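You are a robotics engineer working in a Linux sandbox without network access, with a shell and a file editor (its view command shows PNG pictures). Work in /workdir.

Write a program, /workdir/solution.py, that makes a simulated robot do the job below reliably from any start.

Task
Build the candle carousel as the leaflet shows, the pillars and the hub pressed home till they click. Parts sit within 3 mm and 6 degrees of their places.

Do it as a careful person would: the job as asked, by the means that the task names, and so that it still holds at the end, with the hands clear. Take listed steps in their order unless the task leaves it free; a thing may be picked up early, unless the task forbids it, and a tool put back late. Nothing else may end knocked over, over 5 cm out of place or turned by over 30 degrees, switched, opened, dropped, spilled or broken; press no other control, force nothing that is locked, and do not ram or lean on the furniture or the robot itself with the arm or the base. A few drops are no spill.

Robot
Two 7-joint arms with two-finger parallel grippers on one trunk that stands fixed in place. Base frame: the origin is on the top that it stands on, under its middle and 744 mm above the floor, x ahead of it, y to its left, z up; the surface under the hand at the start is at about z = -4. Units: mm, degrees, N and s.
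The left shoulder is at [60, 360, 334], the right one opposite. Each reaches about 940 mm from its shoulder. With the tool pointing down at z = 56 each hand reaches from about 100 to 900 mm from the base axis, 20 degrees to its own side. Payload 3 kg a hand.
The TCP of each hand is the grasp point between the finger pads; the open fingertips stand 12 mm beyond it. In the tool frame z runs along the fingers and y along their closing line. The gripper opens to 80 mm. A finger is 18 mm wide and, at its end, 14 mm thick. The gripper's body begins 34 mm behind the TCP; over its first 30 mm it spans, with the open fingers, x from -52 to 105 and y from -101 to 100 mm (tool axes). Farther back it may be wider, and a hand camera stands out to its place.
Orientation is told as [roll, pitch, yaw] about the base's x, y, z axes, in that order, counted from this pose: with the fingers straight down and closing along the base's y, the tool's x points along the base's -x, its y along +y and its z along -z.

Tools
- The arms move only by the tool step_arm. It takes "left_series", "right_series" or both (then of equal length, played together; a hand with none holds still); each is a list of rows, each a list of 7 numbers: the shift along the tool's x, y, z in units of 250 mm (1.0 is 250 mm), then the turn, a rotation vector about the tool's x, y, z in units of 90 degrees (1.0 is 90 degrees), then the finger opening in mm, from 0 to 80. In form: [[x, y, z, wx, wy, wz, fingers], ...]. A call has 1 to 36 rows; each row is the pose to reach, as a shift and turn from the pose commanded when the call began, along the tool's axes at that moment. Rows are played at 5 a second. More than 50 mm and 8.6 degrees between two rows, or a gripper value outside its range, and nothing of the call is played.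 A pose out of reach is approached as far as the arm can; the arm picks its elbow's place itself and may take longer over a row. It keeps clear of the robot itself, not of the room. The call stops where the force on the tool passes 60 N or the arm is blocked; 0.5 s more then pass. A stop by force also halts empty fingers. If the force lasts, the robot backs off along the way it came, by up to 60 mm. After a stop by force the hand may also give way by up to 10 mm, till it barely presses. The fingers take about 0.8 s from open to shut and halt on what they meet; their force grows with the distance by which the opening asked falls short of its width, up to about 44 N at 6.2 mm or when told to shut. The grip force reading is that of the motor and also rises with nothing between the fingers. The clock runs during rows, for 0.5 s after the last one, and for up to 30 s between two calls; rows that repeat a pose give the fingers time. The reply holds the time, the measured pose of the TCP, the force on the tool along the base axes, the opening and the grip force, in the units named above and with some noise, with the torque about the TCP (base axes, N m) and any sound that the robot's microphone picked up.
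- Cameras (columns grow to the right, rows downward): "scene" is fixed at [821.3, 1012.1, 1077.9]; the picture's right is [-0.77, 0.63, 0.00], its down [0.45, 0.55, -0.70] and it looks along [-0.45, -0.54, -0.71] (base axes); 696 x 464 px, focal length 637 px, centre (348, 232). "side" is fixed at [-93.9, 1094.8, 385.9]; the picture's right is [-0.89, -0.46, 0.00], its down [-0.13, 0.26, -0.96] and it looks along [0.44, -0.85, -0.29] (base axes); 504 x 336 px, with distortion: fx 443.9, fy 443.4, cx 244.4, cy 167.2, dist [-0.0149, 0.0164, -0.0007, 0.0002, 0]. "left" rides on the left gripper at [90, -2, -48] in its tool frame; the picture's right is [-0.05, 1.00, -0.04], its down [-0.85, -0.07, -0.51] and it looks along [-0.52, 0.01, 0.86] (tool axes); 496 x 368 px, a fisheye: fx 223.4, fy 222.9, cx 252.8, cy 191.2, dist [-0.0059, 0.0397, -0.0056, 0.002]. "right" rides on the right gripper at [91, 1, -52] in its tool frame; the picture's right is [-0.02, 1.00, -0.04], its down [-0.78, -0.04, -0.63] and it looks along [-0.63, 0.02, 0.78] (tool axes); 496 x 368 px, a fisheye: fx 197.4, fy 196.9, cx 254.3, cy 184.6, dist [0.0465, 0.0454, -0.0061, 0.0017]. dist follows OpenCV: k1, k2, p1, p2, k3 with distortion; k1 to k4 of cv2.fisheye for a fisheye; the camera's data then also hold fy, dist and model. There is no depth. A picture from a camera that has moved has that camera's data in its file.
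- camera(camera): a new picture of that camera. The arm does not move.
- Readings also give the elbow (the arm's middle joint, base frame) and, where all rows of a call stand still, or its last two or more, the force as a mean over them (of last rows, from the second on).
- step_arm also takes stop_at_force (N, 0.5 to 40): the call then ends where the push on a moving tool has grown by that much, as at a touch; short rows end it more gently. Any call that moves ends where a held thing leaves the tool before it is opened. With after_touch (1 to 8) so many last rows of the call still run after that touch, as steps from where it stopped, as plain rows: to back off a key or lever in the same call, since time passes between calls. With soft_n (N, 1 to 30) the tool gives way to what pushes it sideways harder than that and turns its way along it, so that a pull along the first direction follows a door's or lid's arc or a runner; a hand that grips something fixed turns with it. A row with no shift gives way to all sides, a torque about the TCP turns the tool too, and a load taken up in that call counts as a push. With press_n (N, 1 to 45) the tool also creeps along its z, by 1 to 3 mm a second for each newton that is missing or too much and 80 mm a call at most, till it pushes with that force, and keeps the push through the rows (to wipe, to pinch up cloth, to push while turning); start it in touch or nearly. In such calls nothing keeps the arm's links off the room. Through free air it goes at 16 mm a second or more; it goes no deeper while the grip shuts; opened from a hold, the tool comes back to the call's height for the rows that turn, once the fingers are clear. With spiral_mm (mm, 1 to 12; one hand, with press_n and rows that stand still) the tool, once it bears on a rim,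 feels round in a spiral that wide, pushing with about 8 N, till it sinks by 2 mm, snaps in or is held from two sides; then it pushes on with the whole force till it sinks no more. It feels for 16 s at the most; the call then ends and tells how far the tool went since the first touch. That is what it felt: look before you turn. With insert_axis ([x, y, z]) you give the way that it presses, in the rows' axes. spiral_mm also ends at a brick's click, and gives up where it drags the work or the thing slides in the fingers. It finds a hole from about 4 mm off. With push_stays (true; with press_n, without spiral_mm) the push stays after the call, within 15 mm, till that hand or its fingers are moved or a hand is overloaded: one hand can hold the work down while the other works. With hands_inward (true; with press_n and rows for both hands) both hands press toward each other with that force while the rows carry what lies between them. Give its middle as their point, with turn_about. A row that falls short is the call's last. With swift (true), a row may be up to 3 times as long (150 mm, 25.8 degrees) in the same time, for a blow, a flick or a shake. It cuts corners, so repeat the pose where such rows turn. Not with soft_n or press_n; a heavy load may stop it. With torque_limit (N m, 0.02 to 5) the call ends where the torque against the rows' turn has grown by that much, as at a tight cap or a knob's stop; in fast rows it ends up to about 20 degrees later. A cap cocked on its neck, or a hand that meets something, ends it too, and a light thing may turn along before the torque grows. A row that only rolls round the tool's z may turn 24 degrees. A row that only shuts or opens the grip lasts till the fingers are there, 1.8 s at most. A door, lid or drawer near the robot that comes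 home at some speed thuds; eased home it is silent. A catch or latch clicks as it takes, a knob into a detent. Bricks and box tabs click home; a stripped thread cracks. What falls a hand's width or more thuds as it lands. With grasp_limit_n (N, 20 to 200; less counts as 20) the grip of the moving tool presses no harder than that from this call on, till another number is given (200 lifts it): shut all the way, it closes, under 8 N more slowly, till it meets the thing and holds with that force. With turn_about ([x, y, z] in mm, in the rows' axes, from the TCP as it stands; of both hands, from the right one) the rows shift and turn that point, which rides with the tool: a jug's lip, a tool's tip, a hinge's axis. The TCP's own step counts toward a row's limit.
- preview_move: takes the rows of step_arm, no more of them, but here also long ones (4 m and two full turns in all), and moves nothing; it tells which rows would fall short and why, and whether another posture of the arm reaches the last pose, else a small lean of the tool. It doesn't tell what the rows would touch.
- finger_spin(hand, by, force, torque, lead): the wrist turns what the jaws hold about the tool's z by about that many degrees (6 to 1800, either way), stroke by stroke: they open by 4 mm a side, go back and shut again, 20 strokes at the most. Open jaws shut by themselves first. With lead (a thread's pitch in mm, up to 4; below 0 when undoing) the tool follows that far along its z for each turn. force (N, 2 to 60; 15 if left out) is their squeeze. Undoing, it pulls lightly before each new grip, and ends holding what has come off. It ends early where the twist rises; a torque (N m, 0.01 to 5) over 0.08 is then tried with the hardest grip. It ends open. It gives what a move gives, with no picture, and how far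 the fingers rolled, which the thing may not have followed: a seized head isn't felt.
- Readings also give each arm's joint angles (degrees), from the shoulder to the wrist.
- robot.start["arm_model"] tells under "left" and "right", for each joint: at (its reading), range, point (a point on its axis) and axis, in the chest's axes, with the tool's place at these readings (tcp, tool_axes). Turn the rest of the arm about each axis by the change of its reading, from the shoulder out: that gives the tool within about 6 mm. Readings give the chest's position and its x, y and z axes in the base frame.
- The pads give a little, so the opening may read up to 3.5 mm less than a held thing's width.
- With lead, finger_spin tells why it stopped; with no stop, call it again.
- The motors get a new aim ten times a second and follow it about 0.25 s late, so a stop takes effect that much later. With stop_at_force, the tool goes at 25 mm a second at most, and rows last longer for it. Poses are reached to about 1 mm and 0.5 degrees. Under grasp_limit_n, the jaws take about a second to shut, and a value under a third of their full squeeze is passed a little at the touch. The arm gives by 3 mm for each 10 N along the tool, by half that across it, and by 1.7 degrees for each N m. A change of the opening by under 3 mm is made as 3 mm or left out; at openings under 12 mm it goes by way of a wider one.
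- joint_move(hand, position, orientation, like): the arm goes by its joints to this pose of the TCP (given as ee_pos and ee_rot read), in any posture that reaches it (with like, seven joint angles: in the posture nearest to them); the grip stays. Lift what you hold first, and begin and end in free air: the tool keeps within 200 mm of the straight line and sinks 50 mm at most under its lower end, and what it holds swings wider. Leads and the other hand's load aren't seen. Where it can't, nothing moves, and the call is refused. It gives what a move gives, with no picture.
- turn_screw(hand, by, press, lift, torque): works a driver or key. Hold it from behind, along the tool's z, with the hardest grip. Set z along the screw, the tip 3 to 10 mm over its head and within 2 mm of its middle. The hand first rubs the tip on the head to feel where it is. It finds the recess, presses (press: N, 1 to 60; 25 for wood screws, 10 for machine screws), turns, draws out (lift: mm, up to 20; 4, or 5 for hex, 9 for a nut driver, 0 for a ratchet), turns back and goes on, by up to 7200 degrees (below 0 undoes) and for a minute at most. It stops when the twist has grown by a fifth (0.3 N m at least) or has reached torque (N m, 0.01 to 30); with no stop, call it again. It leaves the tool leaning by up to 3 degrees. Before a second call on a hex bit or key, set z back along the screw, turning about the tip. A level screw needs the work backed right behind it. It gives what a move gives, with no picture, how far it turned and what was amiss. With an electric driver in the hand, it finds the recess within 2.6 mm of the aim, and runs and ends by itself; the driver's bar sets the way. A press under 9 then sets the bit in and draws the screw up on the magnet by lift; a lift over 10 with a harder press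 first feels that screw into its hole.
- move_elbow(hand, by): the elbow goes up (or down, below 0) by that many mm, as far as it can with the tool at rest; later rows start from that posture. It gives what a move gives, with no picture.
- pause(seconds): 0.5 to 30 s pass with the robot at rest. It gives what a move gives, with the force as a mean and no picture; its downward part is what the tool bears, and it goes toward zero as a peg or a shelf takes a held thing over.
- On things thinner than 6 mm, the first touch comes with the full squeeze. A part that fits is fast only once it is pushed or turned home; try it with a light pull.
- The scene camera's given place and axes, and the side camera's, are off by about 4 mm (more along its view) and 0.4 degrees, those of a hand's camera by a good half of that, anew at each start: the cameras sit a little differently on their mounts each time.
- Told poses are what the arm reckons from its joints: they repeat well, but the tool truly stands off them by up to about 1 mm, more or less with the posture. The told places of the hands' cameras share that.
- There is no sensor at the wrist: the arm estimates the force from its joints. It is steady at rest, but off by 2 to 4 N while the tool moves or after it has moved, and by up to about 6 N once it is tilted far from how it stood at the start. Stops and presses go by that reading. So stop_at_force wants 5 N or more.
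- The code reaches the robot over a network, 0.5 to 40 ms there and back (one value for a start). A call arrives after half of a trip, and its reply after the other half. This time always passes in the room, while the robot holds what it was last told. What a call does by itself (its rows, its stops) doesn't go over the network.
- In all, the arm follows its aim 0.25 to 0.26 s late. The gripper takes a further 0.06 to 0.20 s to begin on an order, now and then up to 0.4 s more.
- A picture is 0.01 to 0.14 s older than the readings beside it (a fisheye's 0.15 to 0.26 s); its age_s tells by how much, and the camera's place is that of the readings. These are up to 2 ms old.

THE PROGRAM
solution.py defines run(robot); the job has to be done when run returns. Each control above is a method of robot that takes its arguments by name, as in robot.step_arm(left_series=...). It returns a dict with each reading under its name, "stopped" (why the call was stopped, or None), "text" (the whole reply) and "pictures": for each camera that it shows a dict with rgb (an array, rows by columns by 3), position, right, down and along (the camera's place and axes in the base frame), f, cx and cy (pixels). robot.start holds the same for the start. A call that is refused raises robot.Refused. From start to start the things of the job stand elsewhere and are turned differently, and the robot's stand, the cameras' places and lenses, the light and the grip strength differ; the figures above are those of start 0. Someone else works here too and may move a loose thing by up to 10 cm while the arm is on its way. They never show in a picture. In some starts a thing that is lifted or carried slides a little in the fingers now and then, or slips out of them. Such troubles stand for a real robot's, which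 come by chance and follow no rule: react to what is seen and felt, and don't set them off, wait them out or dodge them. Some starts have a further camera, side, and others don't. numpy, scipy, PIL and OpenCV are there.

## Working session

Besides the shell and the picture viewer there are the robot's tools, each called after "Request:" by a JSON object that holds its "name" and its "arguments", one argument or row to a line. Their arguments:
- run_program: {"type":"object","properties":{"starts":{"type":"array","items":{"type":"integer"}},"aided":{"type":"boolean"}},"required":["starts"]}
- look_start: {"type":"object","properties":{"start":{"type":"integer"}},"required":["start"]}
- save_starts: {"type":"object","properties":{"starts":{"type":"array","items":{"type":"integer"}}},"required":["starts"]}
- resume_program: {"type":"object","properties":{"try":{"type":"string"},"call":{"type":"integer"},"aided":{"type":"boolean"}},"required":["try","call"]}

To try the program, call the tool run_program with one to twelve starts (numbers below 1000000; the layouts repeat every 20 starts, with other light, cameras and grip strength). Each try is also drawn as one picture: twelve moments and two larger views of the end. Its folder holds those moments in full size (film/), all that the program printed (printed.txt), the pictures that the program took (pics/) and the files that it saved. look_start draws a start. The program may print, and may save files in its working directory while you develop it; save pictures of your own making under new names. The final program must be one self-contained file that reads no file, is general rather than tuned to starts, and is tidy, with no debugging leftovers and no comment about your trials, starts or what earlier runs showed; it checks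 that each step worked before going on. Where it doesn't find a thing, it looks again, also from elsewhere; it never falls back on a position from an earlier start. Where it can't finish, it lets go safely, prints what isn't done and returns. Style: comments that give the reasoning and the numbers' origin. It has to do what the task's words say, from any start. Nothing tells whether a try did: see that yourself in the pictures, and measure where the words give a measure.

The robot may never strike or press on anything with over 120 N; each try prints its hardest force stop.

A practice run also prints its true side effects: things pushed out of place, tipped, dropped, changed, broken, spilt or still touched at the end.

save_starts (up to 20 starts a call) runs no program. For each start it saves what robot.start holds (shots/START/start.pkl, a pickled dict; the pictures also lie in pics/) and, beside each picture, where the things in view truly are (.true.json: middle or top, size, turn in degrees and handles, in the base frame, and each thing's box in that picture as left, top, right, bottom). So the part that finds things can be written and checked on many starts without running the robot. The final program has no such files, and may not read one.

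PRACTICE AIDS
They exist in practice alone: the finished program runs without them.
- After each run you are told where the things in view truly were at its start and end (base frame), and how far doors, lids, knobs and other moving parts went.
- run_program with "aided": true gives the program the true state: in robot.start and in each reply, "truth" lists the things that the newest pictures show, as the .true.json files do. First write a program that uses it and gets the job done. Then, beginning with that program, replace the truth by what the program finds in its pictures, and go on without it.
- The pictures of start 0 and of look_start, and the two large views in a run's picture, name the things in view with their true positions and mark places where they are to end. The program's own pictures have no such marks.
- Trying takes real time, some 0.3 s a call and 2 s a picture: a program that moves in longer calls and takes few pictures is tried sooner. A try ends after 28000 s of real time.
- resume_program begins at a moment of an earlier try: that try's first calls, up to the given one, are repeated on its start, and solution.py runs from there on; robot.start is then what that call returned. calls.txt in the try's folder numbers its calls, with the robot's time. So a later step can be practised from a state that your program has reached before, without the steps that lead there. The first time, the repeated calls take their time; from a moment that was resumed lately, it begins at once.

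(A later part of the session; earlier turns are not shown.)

```bash
cd /workdir && python3 dev/calls.py 021_start1 left 461 469 | cut -c1-150; echo; python3 dev/calls.py 021_start5 right 600 605 | cut -c1-150; dev/pr.sh 021_start5 '^.603 ' 14; echo; python3 dev/calls.py 021_start5 left 460 468 | cut -c1-150;  dev/pr.sh 021_start5 '^.469 ' 2; echo; python3 dev/calls.py 021_start7 right 293 303 | cut -c1-250;  dev/pr.sh 021_start7 '^.2[78][0-9] .*PICK tree' 12
```

```text
461 step_ 470.4 440.1 144.9 F 0.1 0.8 1.0 w 36.2 q -10 -1 -1 153 0 29 26 [0.1, 0.3, 0.3]
462 step_ 470.4 440.1 144.9 F 0.0 0.7 0.9 w 36.2 q -10 -1 -1 153 0 29 26 [-0.6, 0.3, -0.2]
463 step_ 471.3 440.4 145.0 F 0.0 1.0 0.8 w 16.2 q -10 -1 -1 152 0 29 26 [0.0, 0.0, 0.0]
464 step_ 471.0 440.6 175.4 F -0.3 -0.6 1.4 w 4.3 q -10 -6 -1 152 0 34 26 [0.1, 0.1, -30.0] stopped in row 4 (left hand): the held thing left the tool
465 pause 471.0 440.6 175.4 F -0.2 -0.6 0.9 w 4.3 q -10 -6 -1 152 0 34 26 
466 step_ 470.5 440.2 376.1 F 0.1 -0.7 -0.8 w 4.3 q -10 -24 -1 137 -1 68 26 [1.8, 0.6, -200.4]
467 joint 412.2 61.5 241.3 F -0.5 0.7 0.6 w 4.3 q 38 -7 2 142 0 46 16 
468 step_ 412.5 62.3 201.4 F -0.3 0.5 0.6 w 4.3 q 38 -3 2 143 0 40 16 [-0.3, 0.0, 39.8]
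469 pause 412.6 62.3 201.8 F -0.5 0.7 0.5 w 4.3 q 38 -3 2 143 0 40 16 

600 step_ 252.8 -260.7 31.6 F 0.5 -0.5 1.6 w 75.6 q 27 7 0 171 8 24 1 [-0.6, 0.2, 0.6]
601 step_ 252.8 -260.7 31.6 F 0.3 -0.4 1.6 w 53.8 q 27 7 0 171 8 24 1 [0.0, 0.0, 0.0]
602 step_ 252.8 -260.9 39.5 F 0.4 -1.1 0.0 w 53.8 q 27 4 0 172 7 26 2 [3.3, 0.0, -7.3]
603 step_ 265.3 -254.5 159.8 F 0.4 -0.8 1.7 w 24.4 q 26 -25 0 171 3 56 5 [32.2, 2.0, -116.8] heard: thud stopped in row 4 (right hand): the held thing
604 pause 265.6 -254.5 159.8 F 1.4 -0.1 2.2 w 0.0 q 26 -25 0 171 3 56 5 
605 joint 299.9 -269.9 208.4 F -0.7 -1.7 -0.3 w 0.0 q 14 -36 2 171 12 58 31 
[603 697s] >> step_arm stopped in row 4 (right hand): the held thing left the tool; the commanded pose is now the measured one ['heard: thud']
[604 699s] !! hub: the hub left the fingers
[610 705s] search hub {} [('[ 265.8 -253.9 0.4] lean 0.1 yaw 48.6', 0.96)] 0.1s
[612 710s] PICK hub left [ 266. -254. 33.] yaw -101 tilt -10 cost 0.4 q [ 70. 34. 1. 113. 11. 25. -40.] cpu 63
[618 723s] sight hub agr 0.72 n 312 d [ 0.1 -0.5 -0.9] rot [-0.5 -0.1 -0.4] 
[620 726s] feel miss [-0.1 0.2 -0.1] dF [-0.3 -0.7 -0.6]
[622 727s] sight hub agr 0.73 n 678 d [0. 0.2 0.4] rot [-0.1 0. -0.3] 
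[628 733s] width 53.3 exp 54.8
[628 733s] PLACE hub left [356. -35. 237.] yaw -79 tilt -10 cost 0.2 q [ 52. -9. -0. 141. 7. 40. -32.] cpu 64
[633 739s] held hub agr 0.74 n 357 tcp [-0.4 0.3 -0. ] rot [-0.6 -0.2 -0.4] foot [-0.5 0.5 -0. ] w 53.3 
[641 745s] sight base agr 0.88 n 1063 d [-0.4 0.8 0. ] rot [ 0. -0. -0.] | true mid-mine [ 1. -1.2 -8. ] foot -5.0 tilt 0 yaw -109.0
[641 745s] sight crown agr 0.98 n 794 d [-0.1 0.6 0.3] rot [ 0.5 0.2 -0.1] in seat [ 0.3 -0.3 0.2] lean 0.6 yaw 120.0 | true mid-mine [29.9 5.6 -0.8] foot 174.0 tilt 0 yaw -19.0
[641 745s] sight base agr 0.88 n 1045 d [ 0. -0. 0.] rot [0. 0. 0.] | true mid-mine [ 1. -1.2 -8.1] foot -5.0 tilt 0 yaw -109.0
[641 745s] sight spindle agr 0.87 n 72 d [-0.1 -0.3 0.1] rot [-0.1 -0.3 0. ] in seat [-0.1 0. 0.1] lean 0.4 yaw -0.0 | true mid-mine [ 0.4 -1.4 -0.8] foot 15.0 tilt 0 yaw -126.0

460 step_ 489.3 344.9 142.6 F 0.1 0.2 1.3 w 35.7 q 6 1 -4 151 0 29 38 [0.8, -0.2, -0.2]
461 step_ 489.3 344.9 141.6 F 0.4 0.1 1.7 w 35.7 q 6 1 -4 151 0 28 38 [-0.4, 0.2, 0.7]
462 step_ 489.7 345.9 141.6 F 0.2 0.0 1.7 w 35.7 q 6 1 -4 151 0 28 38 [-0.4, 0.2, -0.3]
463 step_ 489.7 345.8 141.6 F 0.2 0.1 1.8 w 16.0 q 6 1 -4 151 0 28 38 [0.0, 0.0, 0.0]
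464 step_ 489.7 345.6 172.1 F 0.8 0.1 0.9 w 14.7 q 6 -4 -4 150 0 34 38 [-0.0, 0.0, -30.0]
465 step_ 488.9 344.7 371.8 F -0.6 1.0 1.4 w 14.7 q 2 -22 0 136 0 66 38 [1.5, -0.5, -199.9]
466 joint 342.5 33.8 237.8 F 0.6 -0.7 0.8 w 14.7 q 48 -12 2 148 0 44 6 
467 step_ 342.4 33.7 197.8 F 0.4 0.0 1.0 w 14.7 q 47 -7 2 149 0 38 6 [0.2, -0.6, 40.0]
468 pause 342.3 33.8 198.2 F 0.4 0.0 1.0 w 14.7 q 47 -7 2 149 0 38 6 
[469 561s] held pillar agr 0.80 n 117 tcp [-2.8 0.2 21. ] rot [0.3 0.4 0.4] foot [-1.8 -0.5 21. ] w 14.7 
[469 561s] sight base agr 0.94 n 306 d [ 0. 0.2 -0. ] rot [ 0. -0. -0.1] | true mid-mine [-0.3 -0.7 -8.1] foot -5.0 tilt 0 yaw -109.0

293 step_ 287.8 284.6 53.6 F 1.5 -0.6 1.7 w 35.9 q 56 43 13 108 -12 11 -188 [0.5, 0.4, -0.3]
294 step_ 286.7 283.2 52.0 F 1.3 -1.0 1.3 w 35.9 q 56 43 13 109 -12 11 -188 [-1.0, -0.5, 0.7]
295 step_ 287.6 284.4 53.3 F 1.0 -1.0 1.8 w 35.9 q 56 43 13 108 -12 11 -188 [1.0, 0.4, -0.3]
296 step_ 287.5 285.3 56.3 F 0.5 -1.3 6.3 w 12.5 q 56 43 13 108 -12 11 -188 [0.0, 0.0, 0.0]
297 step_ 287.3 284.8 61.0 F -0.1 -1.5 -0.4 w 0.0 q 56 42 14 109 -12 12 -188 [2.7, -0.0, -7.5] stopped in row 1 (right hand): the held thing left the tool; the commanded pose is now the measured one
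298 step_ 286.4 284.4 248.2 F 1.6 0.6 1.6 w 0.0 q 48 22 23 110 -6 31 -191 [121.2, -2.7, -339.6] right hand out of reach, approached as far as the arm can: row 5 (row 5: the arm would meet the other arm; short by 14.0 mm and 0.0 degrees)
299 pause 286.4 284.5 247.7 F 1.7 0.6 1.5 w 0.0 q 48 22 23 110 -6 31 -191 
300 step_ 286.4 284.5 247.8 F 1.7 0.7 1.6 w 0.0 q 48 22 23 110 -6 31 -191 [53.4, -0.5, -150.9] right hand out of reach, approached as far as the arm can: row 1 (row 1: the arm would meet the other arm; short by 40.0 mm and 0.0 degrees)
301 pause 286.4 284.5 247.8 F 1.6 0.5 1.9 w 0.0 q 48 22 23 110 -6 31 -191 
302 step_ 286.4 284.5 247.8 F 1.7 0.4 1.6 w 0.0 q 48 22 23 110 -6 31 -191 [53.4, -0.5, -150.8] right hand out of reach, approached as far as the arm can: row 1 (row 1: the arm would meet the other arm; short by 40.0 mm and 0.0 degrees)
303 pause 286.4 284.5 247.8 F 1.7 0.7 1.7 w 0.0 q 48 22 23 110 -6 31 -191 
[281 370s] PICK tree right [286. 284. 51.] yaw -96 tilt 20 cost 1.7 q [ 57. 36. 13. 111. -7. 14. -191.] cpu 48
[287 381s] sight tree agr 0.94 n 44 d [0.8 0.3 0.1] rot [ 0. 0. -0.] | true mid-mine [-0.1 0.2 -0.6] foot 4.0 tilt 0 yaw 80.0
[289 384s] feel miss [-0.6 0.2 -0.5] dF [ 0.7 -1.5 2.2]
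[291 385s] sight tree agr 0.97 n 145 d [-0. 0.1 1.1] rot [-0.1 0.2 0. ] | true mid-mine [-0.2 0.1 -1.7] foot 4.0 tilt 0 yaw 80.0
[297 391s] >> step_arm stopped in row 1 (right hand): the held thing left the tool; the commanded pose is now the measured one []
[297 391s] !! tree: the tree left the fingers
[299 394s] !! tree: the right arm stopped: out of reach
[301 396s] !! tree: the right arm stopped: out of reach
[303 398s] !! tree: the right arm stopped: out of reach
[305 401s] !! tree: the right arm stopped: out of reach
[307 403s] !! tree: the right arm stopped: out of reach
[309 406s] !! tree: the right arm stopped: out of reach
```

```bash
cd /workdir/dev && cat > t21.py <<'EOF'
import sys,pickle,glob,re
from snapl import load
G,b=load('021_start7',281); globals().update({k:v for k,v in G.items() if k!='print'})
L=pickle.load(open('/workdir/runs/021_start7/log.pkl','rb'))
l,r=b.arms
for n in (283,284,285,298):
    o=L[n][2]; l.read(o); r.read(o)
    print(n,L[n][0],r.pose[:3,3],r.joints,l.joints)
    lk=r.links(r.joints); hand=apply(r.pose,r.hand(36).skin)
    print(' links to shoulder',norm(lk[:,:3]-l.chain.shoulder).round(),'horiz',norm(lk[:,:2]-l.chain.shoulder[:2]).round(),'hand',norm(hand-l.chain.shoulder).min().round(),norm(hand[:,:2]-l.chain.shoulder[:2]).min().round(),'gap',r.link_gap(r.joints,r.surroundings()),r.room(r.pose,r.surroundings()))
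print(l.links(l.joints).round(), l.chain.shoulder)
# all cases of 'would meet'
for f in sorted(glob.glob('/workdir/runs/0[12]*/log.pkl')):
    try: L=pickle.load(open(f,'rb'))
    except Exception: continue
    seen=0
    for i,e in enumerate(L):
        if len(e)==3 and isinstance(e[2],dict) and 'would meet' in e[2].get('text','') and not seen:
            o=e[2]; l.read(o); r.read(o); a=l if 'left_series' in e[1] else r; seen=1
            lk=a.links(a.joints); hand=apply(a.pose,a.hand(36).skin); sh=a.other.chain.shoulder
            print(f[14:26],i,re.search('would meet[^;]*',o['text'])[0],a.pose[:3,3],norm(lk[:4,:3]-sh).round(),'hand',norm(hand-sh).min().round(),norm(hand[:,:2]-sh[:2]).min().round(),'tcp',norm(a.pose[:3,3]-sh).round(),'flange',norm(apply(a.pose,(0,0,-112))-sh).round())
EOF
python3 t21.py
```

```text
283 step_arm [364.2 -77.6 258.6] [ 51.1 -18.3   1.9 153.4 -49.2  47.9 -59.6] [-60.6 -33.   -0.6 130.3  -0.3  82.9  -1.1]
 links to shoulder [804. 520. 553. 441. 728. 659. 600.] horiz [735. 508. 532. 430. 670. 614. 567.] hand 381.0 381.0 gap 121.00195663898046 28.820529689424482
284 joint_move [314.3 274.4 341.4] [  45.4   15.    23.6  105.2   -0.2   41.5 -196.7] [-60.6 -33.   -0.6 130.3  -0.3  82.8  -1.1]
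 links to shoulder [658. 360. 418. 360. 582. 514. 458.] horiz [593. 316. 384. 294. 523. 462. 414.] hand 175.0 167.0 gap 89.88240389670443 25.117461238568353
285 step_arm [286.6 282.3 101.7] [  55.7   36.5   14.2  111.2   -9.8   14.2 -189.2] [-60.6 -33.   -0.6 130.3  -0.3  82.8  -1.1]
 links to shoulder [555. 308. 371. 267. 485. 427. 388.] horiz [516. 300. 365. 265. 466. 422. 388.] hand 200.0 138.0 gap 37.78286747183802 17.06369716085834
298 step_arm [286.4 284.4 248.2] [  48.2   22.    23.2  110.1   -5.7   30.8 -191.1] [-60.6 -33.   -0.6 130.3  -0.3  82.9  -1.1]
 links to shoulder [626. 307. 369. 289. 545. 473. 412.] horiz [567. 296. 362. 265. 500. 441. 394.] hand 141.0 138.0 gap 37.145549903794915 -9.055374031644163
[[  9. 271. 644.  85.]
 [198. 613. 677.  75.]
 [263. 577. 677.  62.]
 [240. 690. 685.  62.]
 [ 72. 347. 652.  70.]
 [136. 424. 661.  70.]
 [200. 501. 669.  70.]] [ 59.9 360.  334.1]
010_start0/l 39 would meet the robot's body [ 197.2 -456.5  183. ] [416. 799. 789. 884.] hand 761.0 754.0 tcp 842.0 flange 857.0
014_start2/l 7 would meet the other arm [241.3 317.9 135.6] [566. 269. 338. 257.] hand 157.0 128.0 tcp 272.0 flange 242.0
016_start2/l 415 would meet the robot's body [392.8  18.1 284.7] [560. 489. 441. 549.] hand 402.0 402.0 tcp 506.0 flange 518.0
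019_start10/ 190 would meet the other arm [344.6 330.3 153.1] [486. 273. 342. 316.] hand 213.0 188.0 tcp 339.0 flange 310.0
019_start5/l 228 would meet the other arm [259.5 284.2 199.3] [574. 267. 334. 278.] hand 159.0 153.0 tcp 253.0 flange 244.0
021_start7/l 298 would meet the other arm [286.4 284.4 248.2] [626. 307. 369. 289.] hand 141.0 138.0 tcp 254.0 flange 251.0
```

```bash
cd /workdir/dev && cat > t22.py <<'EOF'
"closing statistics"
import sys,pickle,glob,re,collections,numpy as np
R=collections.defaultdict(list)
for d in sorted(glob.glob(f'/workdir/runs/{sys.argv[1]}_*')):
    L=pickle.load(open(d+'/log.pkl','rb'))
    for m in re.finditer(r'^\[(\d+) \d+s\] PICK (\w+) (\w+)',open(d+'/printed.txt').read(),re.M):
        n,k,h=int(m[1]),m[2],m[3]
        for i in range(n+1,min(n+30,len(L)-2)):
            nm,a,o=L[i]
            if nm=='step_arm' and a.get(h+'_series',[[1]*7])[-1][6]==0 and L[i-1][2].get(h+'_gripper_width',0)>20:
                p=L[i-1][2]; q=L[i+1][2]
                R[k].append(f"{o[h+'_ee_pos'][2]-p[h+'_ee_pos'][2]:.1f}/{o[h+'_wrist_force'][2]-p[h+'_wrist_force'][2]:.0f}/{q[h+'_wrist_force'][2]-p[h+'_wrist_force'][2]:.0f}/{q[h+'_gripper_width']-o[h+'_gripper_width']:.1f}"); break
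for k,v in R.items(): print(k,' '.join(v).replace('-0.0','0').replace('/0.0','').replace('-0/','0/').replace('0.0','0'))
EOF
python3 t22.py 021
```

```text
spindle -0.1/0/-1 0/0/-2 0/0/0 -0.1/0/-0 0/0/-1 -0.5/0/-0 -0.1/0/-1 0/0/-4 0.8/0/-1
disc -0.1/0/-1 -0.1/-1/-1 -0.1/0/0/31.9 -0.1/0/-1 -0.1/0/-1 0/0/-1 -0.2/0/-1 0/2/-1 0/0/-0 0/0/-2 0/0/-1 0/0/-1 0/0/-1 0.1/0/-2 -0.1/0/-2 0/0/-2 0.1/1/1 0/3/-2 0.3/-1/-1 -1.5/2/-1
bell 0/0/-2 0/0/-2 0/0/0 0/0/-1 0/0/-0 -0.1/0/-1 -0.1/0/-2 -0.1/0/-1 0/0/1
toadstool -0.1/0/-2 0/0/-2 0/0/-1 -0.1/1/0 0/0/-1 -0.4/0/-2 -0.1/0/-1 0/0/-1 -0.1/0/0
tree 0.2/0/-2 0/0/1 0.9/1/-1 0/0/-2 -0.1/0/0 0.6/0/-2 0.1/0/0 3.0/4/-2/-12.5 -0.1/0/-0 -0.1/1/-1
candle 0/0/-2 0.1/0/-0 0/0/-3 0/0/-1 0/0/-1 0/0/-0 -0.1/0/0/-0.1 0/-1/-1 -0.1/0/0 0.1/0/-1 -0.1/0/-0 0/0/1 -0.1/0/-1 0/0/-2 0/0/-0 0.1/0/1 -0.2/-1/-2 0/0/0 0/0/-2/0.8 -0.1/0/-1 -0.1/0/-2 0/0/-3 0/0/0/0.8 0/0/-2
pillar -0.1/0/-2 0/0/-0 -0.1/0/-3 0/0/-2 0.1/0/0/-11.9 0.1/-1/0 0/0/-1 0/0/1 0/0/0 0/0/1 0.1/0/-2 0/0/-2 0/0/-2 -0.1/0/-1 0.5/1/-0 0/0/-1/-1.3 0.1/0/-0 0/0/-0 0/0/-4 -0.1/0/-1 0/0/-1 0/1/-0 0/0/-1
crown 0.1/0/2 0.1/0/0 0/0/-1 -0.2/0/-0 -0.1/0/-0 -0.1/0/-0 1.0/2/-7
hub 0.2/0/-1 0/0/0 0/0/-2 0/0/-3 0/0/-2 0.5/1/1 0/0/-1 0/0/-1
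vane 0/0/0 0.1/1/-2 0.1/0/0 0/0/-1 0.1/0/-1 0/0/-3 0/0/-0 0.1/0/-0 0/0/1 0/0/1 -0.1/2/-11 0/0/-0 0/0/-1 -0.1/0/2 -0.1/0/-0 -0.1/0/-1 -0.1/0/-1 -0.1/0/-2 -0.1/1/0 -0.1/0/-2 0/1/1 -0.1/0/-1 0.2/2/1 -0.1/2/-0 -0.1/0/-0 0.3/1/-2 0/0/-4 -0.1/0/-1 0.1/0/1 0/0/-1 0/0/-1 0/0/-1 -0.2/0/-2 0.1/0/-2 0/0/-1 0/0/-3 0.2/1/-2 0.2/3/-8 0/-1/-12
```

```bash
cd /workdir && grep -h -A5 'PICK tree' runs/021*/printed.txt | grep width | sed 's/.*width//' | tr '\n' ';'; echo; grep -n 'PICK vane' -A5 runs/021_start10/printed.txt | sed 's/  */ /g' | cut -c1-190 | grep -v 'feel\|PLACE\|^--'; python3 dev/calls.py 021_start10 right 818 826 | cut -c1-130
```

```text
 14.5 exp 15.3; 15.4 exp 15.7; 14.0 exp 15.5; 14.4 exp 15.4; 13.4 exp 15.4; 13.2 exp 15.6; 14.8 exp 16.4; 14.0 exp 15.3;
253:[633 701s] PICK vane right [ 451. -369. 46.] yaw -83 tilt 2 cost 3.4 q [ 1. 4. -1. 158. 7. 18. 75.] cpu 61
254-[639 709s] sight vane agr 0.96 n 135 d [-0.5 -0.5 -0.6] rot [-0. 1.1 0.3] | true mid-mine [-0. 0.3 -0.8] foot 10.0 tilt 2 yaw -82.0
256-[643 713s] sight vane agr 0.95 n 299 d [ 0.6 -0.5 -0.7] rot [-0.5 -0.6 -0.1] | true mid-mine [-0.4 0.6 -0.6] foot 10.0 tilt 2 yaw -82.0
257-[649 718s] width 10.1 exp 11.3
272:[674 743s] PICK vane right [ 404. -376. 46.] yaw 97 tilt -2 cost 3.5 q [ 4. -1. -6. 166. 8. 16. -108.] cpu 65
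273-[679 750s] sight vane agr 0.97 n 140 d [-0.1 -0. -2. ] rot [-1. -0. 0.1] | true mid-mine [ 0.5 -0.3 -0.8] foot 10.0 tilt 2 yaw -82.0
275-[683 754s] sight vane agr 0.97 n 385 d [ 0.4 -0. 0.3] rot [-0.2 -1.2 -0.1] | true mid-mine [ 0.5 -0.3 -1.3] foot 10.0 tilt 2 yaw -82.0
276-[689 759s] width 10.1 exp 11.3
291:[717 785s] PICK vane right [ 358. -382. 46.] yaw -82 tilt 20 cost 3.4 q [ -4. -5. -4. 167. 40. 30. 37.] cpu 68
292-[722 792s] sight vane agr 0.95 n 127 d [-0.1 -0.3 -1. ] rot [-0.5 -0.3 -0.1] | true mid-mine [ 0.2 0.6 -1.4] foot 10.0 tilt 2 yaw -82.0
294-[726 796s] sight vane agr 0.96 n 288 d [0. 0. 0.5] rot [0.1 0.2 0. ] | true mid-mine [ 0.1 0.6 -1.8] foot 10.0 tilt 2 yaw -82.0
295-[731 801s] width 10.0 exp 11.3
310:[756 826s] PICK vane right [ 312. -388. 46.] yaw -82 tilt 34 cost 3.2 q [-20. -3. -6. 165. 39. 47. 22.] cpu 75
311-[761 834s] sight vane agr 0.97 n 143 d [-0.1 -0.8 -0.4] rot [ 0.3 -1.1 -0.2] | true mid-mine [-0. 0.6 -1.6] foot 10.0 tilt 2 yaw -82.0
313-[765 839s] sight vane agr 0.93 n 257 d [-0. -0.6 -0.9] rot [-0.3 1.2 0. ] | true mid-mine [-0.3 1.1 -0.9] foot 10.0 tilt 2 yaw -82.0
314-[771 844s] width 10.3 exp 11.3
332:[804 879s] PICK vane right [ 265. -394. 46.] yaw -82 tilt 50 cost 8.9 q [-32. -0. -2. 167. 41. 60. 13.] cpu 82
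333-[811 890s] sight vane agr 0.96 n 95 d [-0.2 -1.8 -0.9] rot [-1.1 -0.8 0.1] | true mid-mine [ 0.3 1.5 -2.1] foot 10.0 tilt 2 yaw -82.0
334-[813 893s] >> step_arm stopped in row 8 (right hand): the force on the tool changed by as much as was asked; the commanded pose now lies on the row's line, as far along as the tool got [
335-[814 894s] >> step_arm stopped in row 1 (right hand): the force on the tool changed by as much as was asked; the commanded pose now lies on the row's line, as far along as the tool got [
337-[817 896s] sight vane agr 0.92 n 221 d [-0.1 1.3 0.7] rot [-0.3 -0.2 -0.1] | true mid-mine [-0.4 1.1 -2.9] foot 10.0 tilt 2 yaw -83.0
818 step_ 264.9 -395.5 47.0 F 1.9 -1.5 7.4 w 28.2 q -29 11 -3 165 49 52 4 [0.9, -0.2, 2.1]
819 step_ 263.9 -393.7 46.8 F 1.1 -1.8 8.0 w 28.2 q -29 11 -3 165 49 51 3 [0.6, -0.4, 1.3]
820 step_ 263.9 -393.7 46.8 F 1.2 -1.7 8.0 w 28.2 q -29 11 -3 165 49 51 3 [-0.6, 0.3, -0.2]
821 step_ 264.5 -394.2 46.3 F 0.9 -1.6 7.7 w 28.2 q -29 12 -3 165 49 51 3 [-0.6, 0.3, -0.2]
822 step_ 264.4 -394.0 46.2 F 0.4 -1.3 9.9 w 10.2 q -29 12 -3 165 49 51 4 [0.0, 0.0, 0.0]
823 step_ 264.0 -393.0 74.3 F 0.7 2.3 -3.7 w 10.2 q -29 4 -4 167 44 56 9 [22.3, -0.0, -20.1]
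824 step_ 263.3 -393.7 194.5 F 0.6 1.3 -4.2 w 10.2 q -32 -25 -6 170 31 76 27 [90.9, -2.0, -78.4]
825 joint 336.5 -275.9 240.1 F -2.6 -1.3 -3.2 w 10.1 q 22 -15 -2 148 -5 82 -10  the right upper arm leant on something, up to 9 N
826 joint 277.0 28.7 344.1 F -2.3 2.8 -5.3 w 10.1 q 70 -5 7 127 -39 87 -48  heard: thud
```

```bash
cd /workdir && cat dev/pics.py; python3 - <<'EOF'
import pickle
L=pickle.load(open('/workdir/runs/021_start10/log.pkl','rb'))
print([i for i,e in enumerate(L) if e[0]=='camera' and i>760 and i<850])
EOF
```

```text
"pics.py run:n,n,.. ... -> v/a.png (rotated by 180)"
import sys,pickle,cv2,numpy as np
ims=[]
for a in sys.argv[1:]:
    r,ns=a.split(':'); log=pickle.load(open(f'/workdir/runs/{r}/log.pkl','rb'))
    P={p['n']:p for n,k,o in log if n=='camera' for p in o['pictures'].values()}
    for n in ns.split(','):
        im=P[int(n)]['rgb'][::-1,::-1,::-1].copy(); cv2.putText(im,f'{r} {n}',(3,14),0,.5,(0,255,255)); ims.append(im)
c=min(3,len(ims)); ims+=[0*ims[0]]*(-len(ims)%c)
cv2.imwrite('/workdir/v/a.png',np.vstack([np.hstack(ims[i:i+c]) for i in range(0,len(ims),c)]))
[761, 765, 776, 779, 783, 790, 804, 811, 817, 829, 832, 836, 842, 845, 848]
```

```bash
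cd /workdir && rm -f v/a.png; python3 dev/pics.py 021_start10:639,765,811,817,829,842
```

```text
(no output)
```

View /workdir/v/a.png

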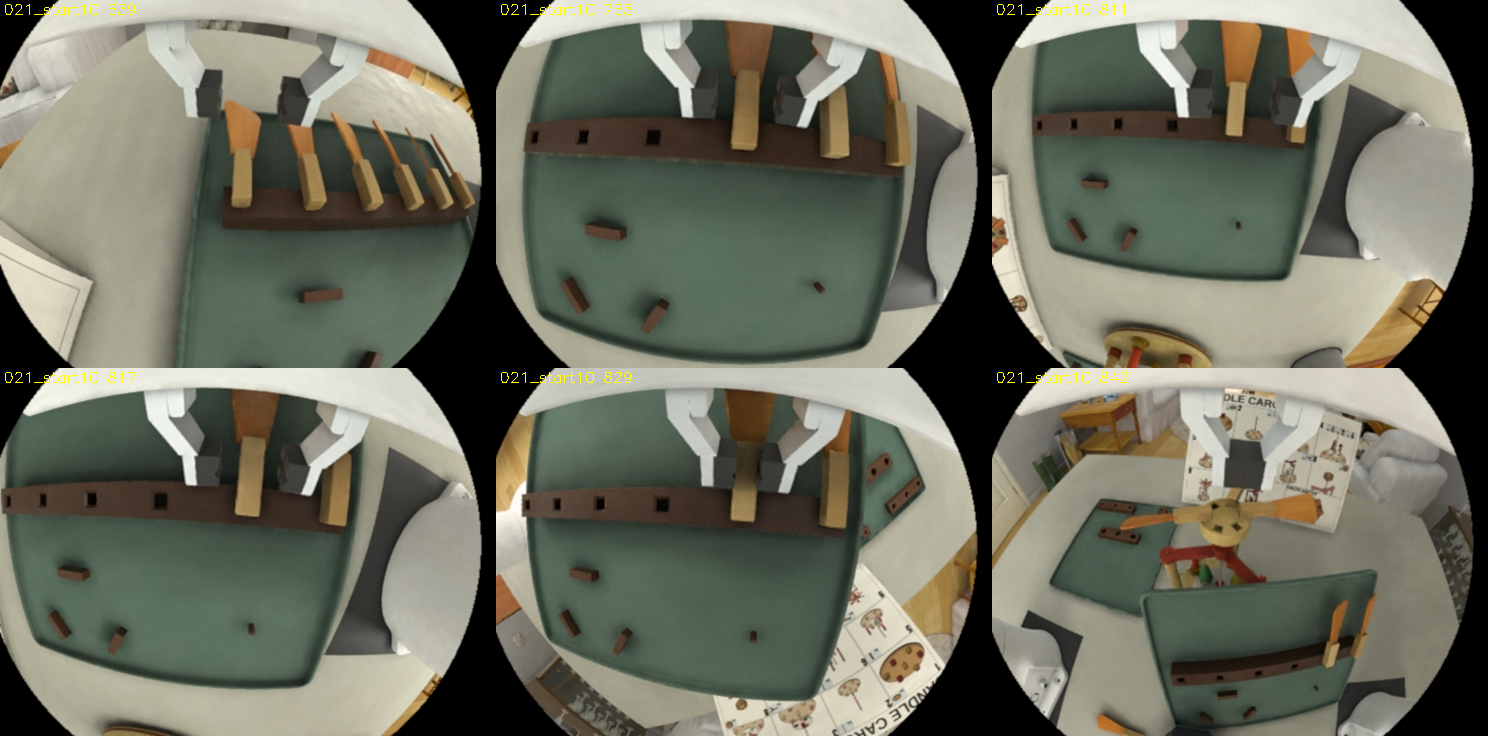

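```bash
cd /workdir && ls shots | head -30 | tr '\n' ' '; rm -f v/a.png; cat > dev/top.py <<'EOF'
"top-down rectified scene pictures of the saved starts"
import pickle,cv2,numpy as np,sys
ims=[]
for s in sys.argv[1:]:
    st=pickle.load(open(f'/workdir/shots/{s}/start.pkl','rb')); p=st['pictures']['scene']
    k=4.0; X,Y=np.meshgrid(np.arange(1000,-100,-k),np.arange(950,-950,-k),indexing='ij')
    P=np.stack([X,Y,0*X],-1)-p['position']; z=P@p['along']
    u=p['cx']+p['f']*(P@p['right'])/z; v=p['cy']+p['f']*(P@p['down'])/z
    im=cv2.remap(p['rgb'][...,::-1].copy(),u.astype('f4'),v.astype('f4'),cv2.INTER_CUBIC); cv2.putText(im,s,(3,14),0,.5,(0,255,255))
    for x in range(0,1000,200):
        for y in range(-800,900,200): cv2.circle(im,(int((950-y)/k),int((1000-x)/k)),1,(255,0,0))
    ims.append(im)
c=3; ims+=[0*ims[0]]*(-len(ims)%c)
cv2.imwrite('/workdir/v/a.png',np.vstack([np.hstack(ims[i:i+c]) for i in range(0,len(ims),c)]))
EOF
python3 dev/top.py 0 1 3 4 5 6 7 9 10 11 13 14; python3 - <<'EOF'
import json,glob
for s in range(20):
    T=[t for f in glob.glob(f'/workdir/shots/{s}/pics/*scene.true.json') for t in json.load(open(f))]
    T=T if isinstance(T[0],dict) else None
    V=sorted([t for t in T if t['name']=='vane'],key=lambda t:t['centre'][0])
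    print(s,[round(x) for x in V[0]['centre'][:2]],V[0]['yaw'],len(V),end=' | ')
EOF
```

```text
0 1 10 11 12 13 14 15 16 17 18 19 2 3 4 5 6 7 8 9 Traceback (most recent call last):
  File "<stdin>", line 5, in <module>
TypeError: 'NoneType' object is not iterable
```

View /workdir/v/a.png

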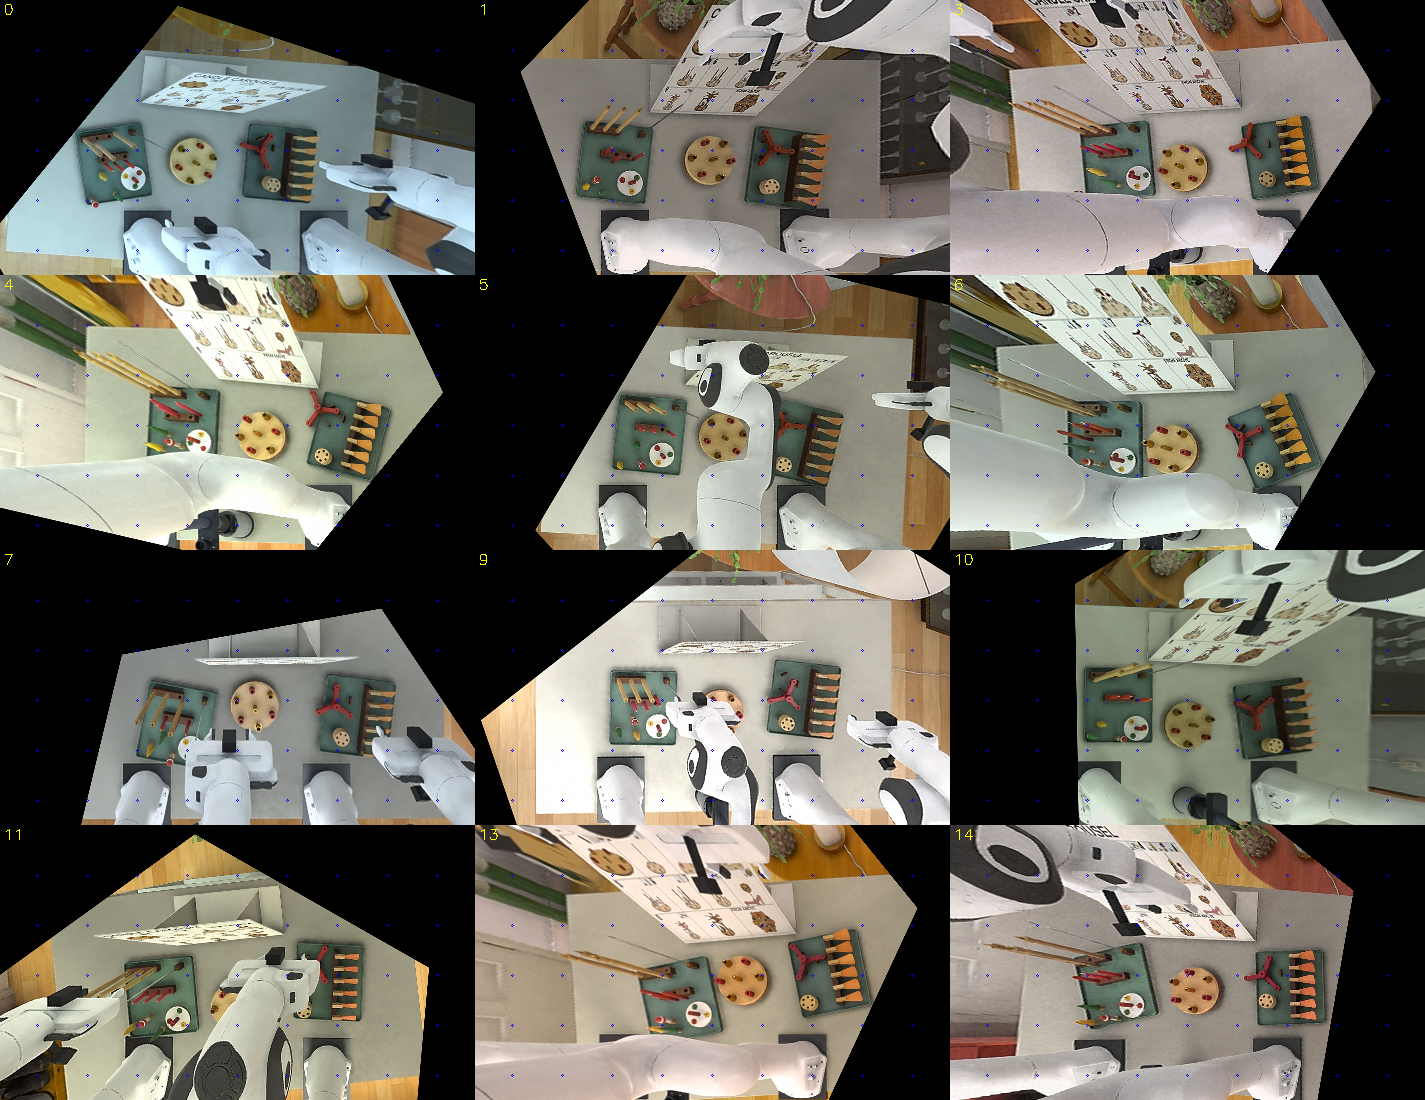

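```bash
cd /workdir; rm -f v/a.png; cat > dev/t23.py <<'EOF'
import sys,pickle
from snapl import load
ims=[]
for run in sys.argv[1:]:
    n0=min(pickle.load(open(f'/workdir/runs/{run}/snaps.pkl','rb')))
    G,b=load(run,n0); globals().update({k:v for k,v in G.items() if k not in('print','run','sys')})
    L=pickle.load(open(f'/workdir/runs/{run}/log.pkl','rb')); w=b.world
    V=[View(b.arms[k['camera']=='right'].camera,o['pictures'][k['camera']],80) for n,k,o in L[:n0] if n=='camera']
    vs=w.all('vane'); P=np.array([v.pose[:3,3] for v in vs]); P=P[np.argsort(P[:,0])]; c=P.mean(0)
    T=upright((*c[:2],w.table),bearing(P[-1]-P[0])); print(run,w.scale,norm(np.diff(P,axis=0))/w.scale,bearing(P[-1]-P[0]),[round(bearing(v.pose[:3,0])+90,1) for v in vs],'leaflet',(w.the('leaflet').pose[:3,3]-w.the('base').pose[:3,3]).round(),round(bearing(w.the('leaflet').pose[:3,0])))
    v=nearest(V,apply(T,(0,40,0)),1)[0]
    X,Y=np.meshgrid(np.arange(220,-220,-1.),np.arange(260,-200,-1.),indexing='ij')
    Z=np.where(np.abs(Y)<30,27,16)
    px=v.pixels(apply(T,np.stack([X*w.scale,Y*w.scale,Z],-1)))
    im=cv2.remap(v.raw[...,::-1].copy(),px.astype('f4'),None,cv2.INTER_CUBIC)
    for x in range(-200,201,50):
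        for y in range(-200,251,50): cv2.circle(im,(260-y,220-x),1+(x==y==0),(0,255,255))
    ims.append(im)
c=3; ims+=[0*ims[0]]*(-len(ims)%c)
cv2.imwrite('/workdir/v/a.png',np.vstack([np.hstack(ims[i:i+c]) for i in range(0,len(ims),c)]))
EOF
cd dev; python3 t23.py 021_start0 021_start1 021_start4 021_start8 021_start9 021_start10
```

```text
021_start0 0.9253560046011853 [49.21 50.99 50.3  50.11 49.91] -5.449284483423433 [np.float64(-5.7), np.float64(-5.2), np.float64(-5.7), np.float64(-5.5), np.float64(-5.6), np.float64(-5.5)] leaflet [211.  -4.  -4.] -5
021_start1 0.9537231380181408 [49.73 49.36 50.28 50.24 49.84] -8.525209795033089 [np.float64(-8.7), np.float64(-8.3), np.float64(-8.6), np.float64(-8.4), np.float64(-8.7), np.float64(-8.4)] leaflet [185.  12.   1.] -2
021_start4 0.9335446346966654 [49.75 50.26 51.02 50.22 49.32] -15.249431863016254 [np.float64(-15.5), np.float64(-15.5), np.float64(-15.4), np.float64(-15.2), np.float64(-15.3), np.float64(-15.4)] leaflet [216. -21.  -8.] -5
021_start8 0.9913476086543211 [49.65 50.88 49.26 50.62 49.88] -2.5161666296145344 [np.float64(-2.8), np.float64(-2.6), np.float64(-2.5), np.float64(-2.7), np.float64(-2.6), np.float64(-2.6)] leaflet [118. -32.   1.] 0
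021_start9 0.9276181896970812 [50.23 49.79 50.42 50.02 49.49] -6.8712280894403 [np.float64(-7.3), np.float64(-7.0), np.float64(-7.2), np.float64(-6.8), np.float64(-6.9), np.float64(-7.4)] leaflet [235.  33.  -3.] 1
021_start10 0.9398720499372779 [49.67 49.94 50.15 50.24 50.24] 7.697245302269362 [np.float64(7.4), np.float64(7.7), np.float64(7.5), np.float64(7.7), np.float64(7.7), np.float64(7.6)] leaflet [243. -72.   4.] -2
```

View /workdir/v/a.png

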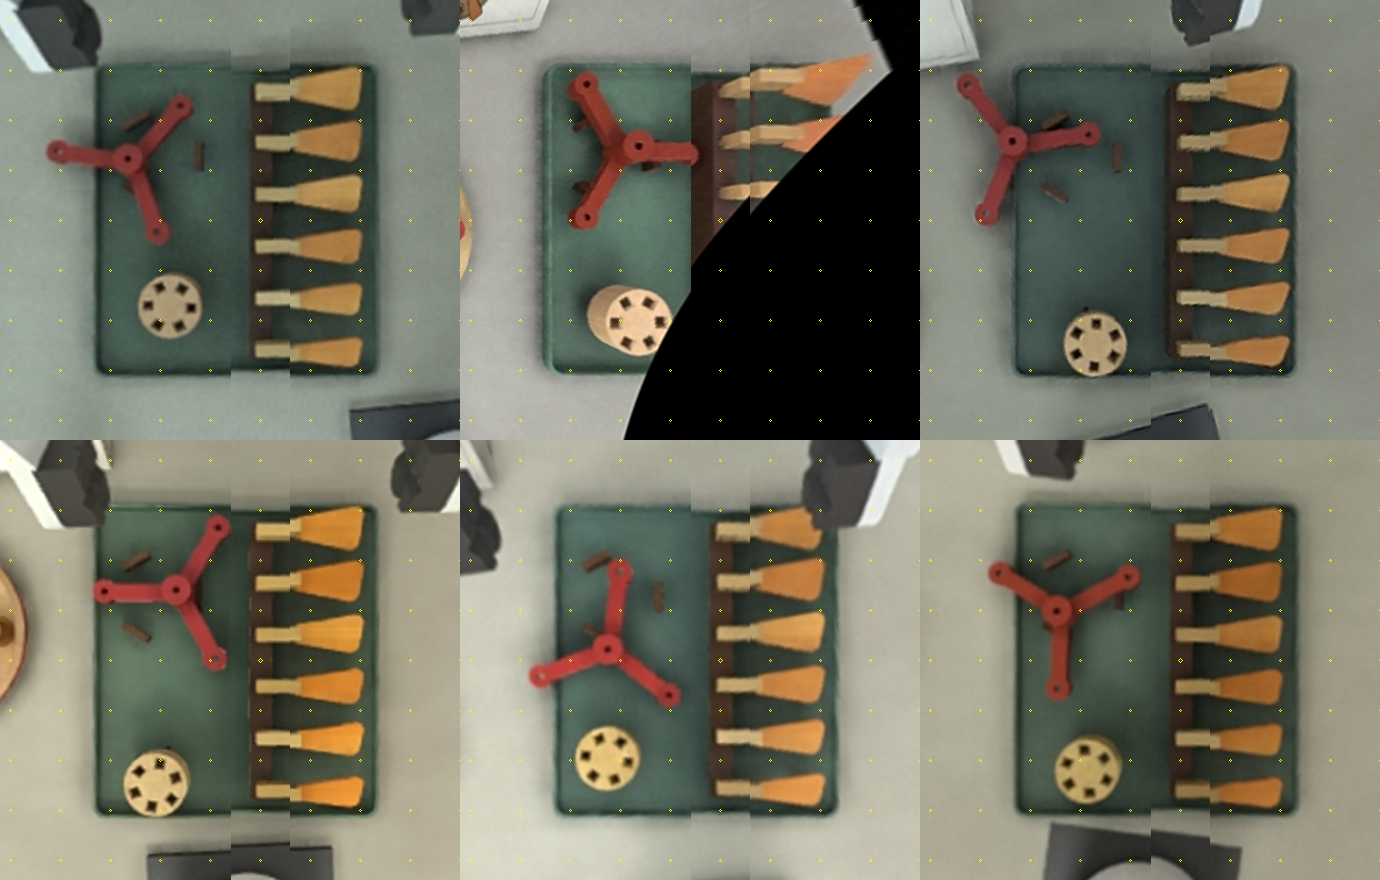

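```bash
cd /workdir && for s in 3; do grep 'PICK vane' runs/021_start$s/printed.txt | sed 's/  */ /g' | cut -c1-120; done; n=$(grep 'PLACE vane' runs/021_start3/printed.txt | sed -n 6p | sed 's/^.\([0-9]*\).*/\1/'); python3 dev/calls.py 021_start3 right $((n-4)) $((n+2)) | cut -c1-130; dev/pr.sh 021_start0 '^.69[0-9] .*PLACE vane\|^.70[0-9] .*PLACE vane' 27 | cut -c1-170 | grep -v 'sight base\|>>'
```

```text
[628 697s] PICK vane right [ 488. -398. 38.] yaw -81 tilt 2 cost 3.6 q [ -4. 10. -0. 150. 7. 20. 70.] cpu 52
[697 763s] PICK vane right [ 442. -405. 39.] yaw -81 tilt 3 cost 3.5 q [ -4. 5. -2. 158. 9. 17. 66.] cpu 56
[740 807s] PICK vane right [ 396. -412. 39.] yaw -82 tilt 2 cost 3.3 q [ -1. 0. -7. 166. 10. 14. 65.] cpu 61
[783 852s] PICK vane right [ 350. -419. 39.] yaw -82 tilt 13 cost 3.3 q [ -6. -4. -8. 169. 30. 23. 39.] cpu 68
[829 904s] PICK vane right [ 303. -426. 39.] yaw -81 tilt 35 cost 2.9 q [-25. -2. -3. 166. 39. 46. 19.] cpu 75
[871 953s] PICK vane right [ 257. -433. 38.] yaw -81 tilt 42 cost 0.3 q [-35. -2. -3. 168. 34. 53. 13.] cpu 83
841 step_ 304.9 -428.0 38.4 F 0.7 0.7 -0.1 w 28.2 q -22 10 -4 163 50 39 8 [-1.1, -0.2, 0.6]
842 step_ 304.8 -428.2 38.4 F 1.1 0.9 -0.5 w 28.2 q -22 10 -4 163 50 39 8 [-0.3, -0.1, -0.0]
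843 step_ 304.8 -428.2 38.3 F 1.3 0.9 -0.3 w 10.2 q -22 10 -4 163 50 39 8 [0.0, 0.0, 0.0]
844 step_ 304.3 -429.9 67.9 F -0.1 0.9 -1.6 w 10.2 q -22 3 -5 165 43 43 14 [16.0, -0.1, -25.4]
845 step_ 304.9 -429.8 148.1 F -0.3 0.5 -2.1 w 10.2 q -24 -16 -7 168 30 56 28 [45.2, 0.4, -66.2]
846 joint 394.0 -241.9 235.1 F 1.4 -1.0 -1.9 w 10.2 q 20 -13 -1 146 0 68 -16 
[699 764s] PLACE vane left [397. 194. 252.] yaw 16 tilt 0 cost 16.8 q [ 26. -28. 0. 153. 1. 55. 41.] cpu 87
[704 770s] held vane agr 0.84 n 127 tcp [-0.9 -0.2 0.1] rot [-0.1 -0.2 0.3] foot [-1. -0.1 0.1] w 10.0 | true mid-mine [-0.3 0.1 -0.4] foot 262.0 tilt 0 yaw 15.0
[712 777s] sight crown agr 0.97 n 368 d [-0.1 -0.2 0.3] rot [-0.5 -0. 0. ] in seat [ 0.8 -0.5 0.3] lean 0.3 yaw 120.1 | true mid-mine [ 8.3 28.7 -1. ] foot 172.0 tilt 0 y
[712 777s] sight hub agr 0.76 n 1788 d [-0.1 -0.5 -0.1] rot [-0.2 0.2 0.1] in seat [-1.1 0.6 -0.8] lean 0.9 yaw -59.5 
[717 781s] held vane agr 0.89 n 123 tcp [-1.3 0. 1. ] rot [ 0. -0.3 0.1] foot [-1.4 0. 1.1] w 10.0 | true mid-mine [-1.8 -0.3 -0. ] foot 245.0 tilt 1 yaw 16.0
[717 781s] sight crown agr 0.98 n 521 d [ 0. 0. -0.] rot [-0. -0. 0.] in seat [ 0.7 -0.5 0.2] lean 0.3 yaw 120.2 | true mid-mine [ 8.2 28.7 -0.9] foot 172.0 tilt 0 yaw 10
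[717 781s] sight hub agr 0.74 n 2385 d [0.1 0.1 0. ] rot [ 0.2 -0.2 0. ] in seat [-1.1 0.5 -0.7] lean 0.8 yaw -59.5 
[723 788s] feel miss [ 0. 0.3 18.3] dF [1.1 0.6 2. ]
[724 789s] !! vane: it stopped 16.9 mm above its place
[724 789s] PLACE vane left [354. 151. 254.] yaw -104 tilt 0 cost 17.7 q [ 35. -31. -0. 155. -0. 56. -68.] cpu 91
[729 795s] held vane agr 0.95 n 125 tcp [ 0.3 -0.1 -0.2] rot [-0.1 0.2 -0. ] foot [ 0.4 -0. -0.2] w 10.0 | true mid-mine [1.2 1.9 0.2] foot 264.0 tilt 1 yaw -104.0
[737 802s] sight crown agr 0.97 n 432 d [0. 0.3 0.1] rot [ 1.2 0.4 -0.3] in seat [ 0.4 -1.1 0.4] lean 1.3 yaw 119.8 | true mid-mine [ 8.2 28.6 -0.9] foot 172.0 tilt 0 yaw
[737 802s] sight hub agr 0.74 n 1692 d [0.5 0.7 0.5] rot [-0.5 0.2 -0.4] in seat [-0.6 -0.4 -0.3] lean 2.4 yaw -59.6 
[740 805s] held vane agr 0.97 n 125 tcp [ 0.1 -0. -0.1] rot [-0. 0.1 0. ] foot [ 0.2 0. -0.2] w 10.0 | true mid-mine [ 0.9 1.3 -0.2] foot 247.0 tilt 1 yaw -104.0
[740 805s] sight crown agr 0.98 n 595 d [0.1 0.1 0. ] rot [-0.1 -0.1 0.1] in seat [ 0.5 -1. 0.4] lean 1.2 yaw 119.9 | true mid-mine [ 8.2 28.5 -0.9] foot 172.0 tilt 0 yaw
[740 805s] sight hub agr 0.74 n 2275 d [-0.1 0. -0. ] rot [ 0.1 0.2 -0. ] in seat [-0.6 -0.3 -0.3] lean 2.1 yaw -59.7 
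[742 810s] feel miss [ 0.1 -0.4 1.7] dF [-0.3 -0.4 3.7]
[746 813s] sight crown agr 0.98 n 148 d [-0.2 0.4 -0.4] rot [-1. -0.8 0.2] in seat [ 0.6 -0.6 -0.1] lean 0.3 yaw 120.1 | true mid-mine [ 8.4 28. -0.5] foot 172.0 tilt 0 y
[746 813s] sight hub agr 0.75 n 746 d [-0.7 -0. -0. ] rot [ 0.2 -0.1 0.9] in seat [-1.2 0.4 0.1] lean 1.0 yaw -59.0 
[746 813s] check vane agr 0.94 n 142 in seat [ 0.8 -0.2 0.1] lean 2.8 yaw 0.1 | true mid-mine [ 0.9 -0.1 -0.2] foot 219.0 tilt 2 yaw -104.0
```

```bash
cd /workdir && cat dev/t16.py | head -30; cat dev/replay.py | head -40; grep -v '^ *$' runs/021_start6/printed.txt | cut -c1-150 | grep -i 'leaflet\|adopt'
```

```text
import sys,resource,time
from replay import replay
G=replay(sys.argv[1],int(sys.argv[2]),own=sys.argv[3]=='own',quiet=sys.argv[3]=='own')
print('MB',resource.getrusage(resource.RUSAGE_SELF).ru_maxrss/1024,'cpu',time.process_time())
"replay(run, own=True): runs the run's own solution.py (or the current src) against its recorded replies; returns its globals"
import os,sys,subprocess,pickle,io,contextlib
os.environ['REPLAY']='1'
class End(BaseException): pass
class Tape:
    class Refused(Exception): pass
    def __init__(s,log,upto): s.log=log; s.start=log[0][2]; s.i=0; s.upto=upto
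    def __getattr__(s,name):
        def f(**k):
            s.i+=1
            if s.i>=len(s.log) or s.i>s.upto or s.log[s.i][0]!=name: raise End()
            o=s.log[s.i][2]
            if isinstance(o,str): raise s.Refused(o)
            return o
        return f
def replay(run,upto=1e9,own=True,quiet=True):
    p=f'/workdir/runs/{run}/solution.py'
    if not own:
        tail=[l for l in open(p) if l.startswith('RESUME=')]; p=f'/tmp/rp_{os.getpid()}.py'
        subprocess.run(['python3','/workdir/dev/build.py','out='+p],capture_output=True); open(p,'a').write(''.join(tail))
    G={'__name__':'sol'}; exec(compile(open(p).read(),p,'exec'),G)
    with contextlib.redirect_stdout(io.StringIO() if quiet else sys.stdout):
        try: G['run'](Tape(pickle.load(open(f'/workdir/runs/{run}/log.pkl','rb')),upto-(G['RESUME'][0] if G['RESUME'] else 0)))
        except End: pass
    return G
[28 31s]   adopt [303.1  40.7  -3.5] lean 0.0 yaw 45.6 scale 0.9605 [array([1.5, 1.6, 1.6]), array([ 0.3, -1.6, -2. ])] | true mid-mine [-1.1 -0.7 -7.
[28 31s]   adopt [303.   39.9  -1.8] lean 0.0 yaw 45.6 scale 0.9589 [array([1.5, 1.6, 1.6]), array([ 0.1, -1.3, -1.7])] | true mid-mine [-1.   0.1 -9.
[28 31s]   search leaflet {} [] 1.2s
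[54 74s]   search leaflet {} [] 0.9s
[82 106s]   search leaflet {} [] 3.3s
[84 115s] !! Not done: only 0 of 1 were found: leaflet; not mounted: spindle, disc, toadstool, bell, tree, candle, candle, candle, pillar, pillar, pil
```

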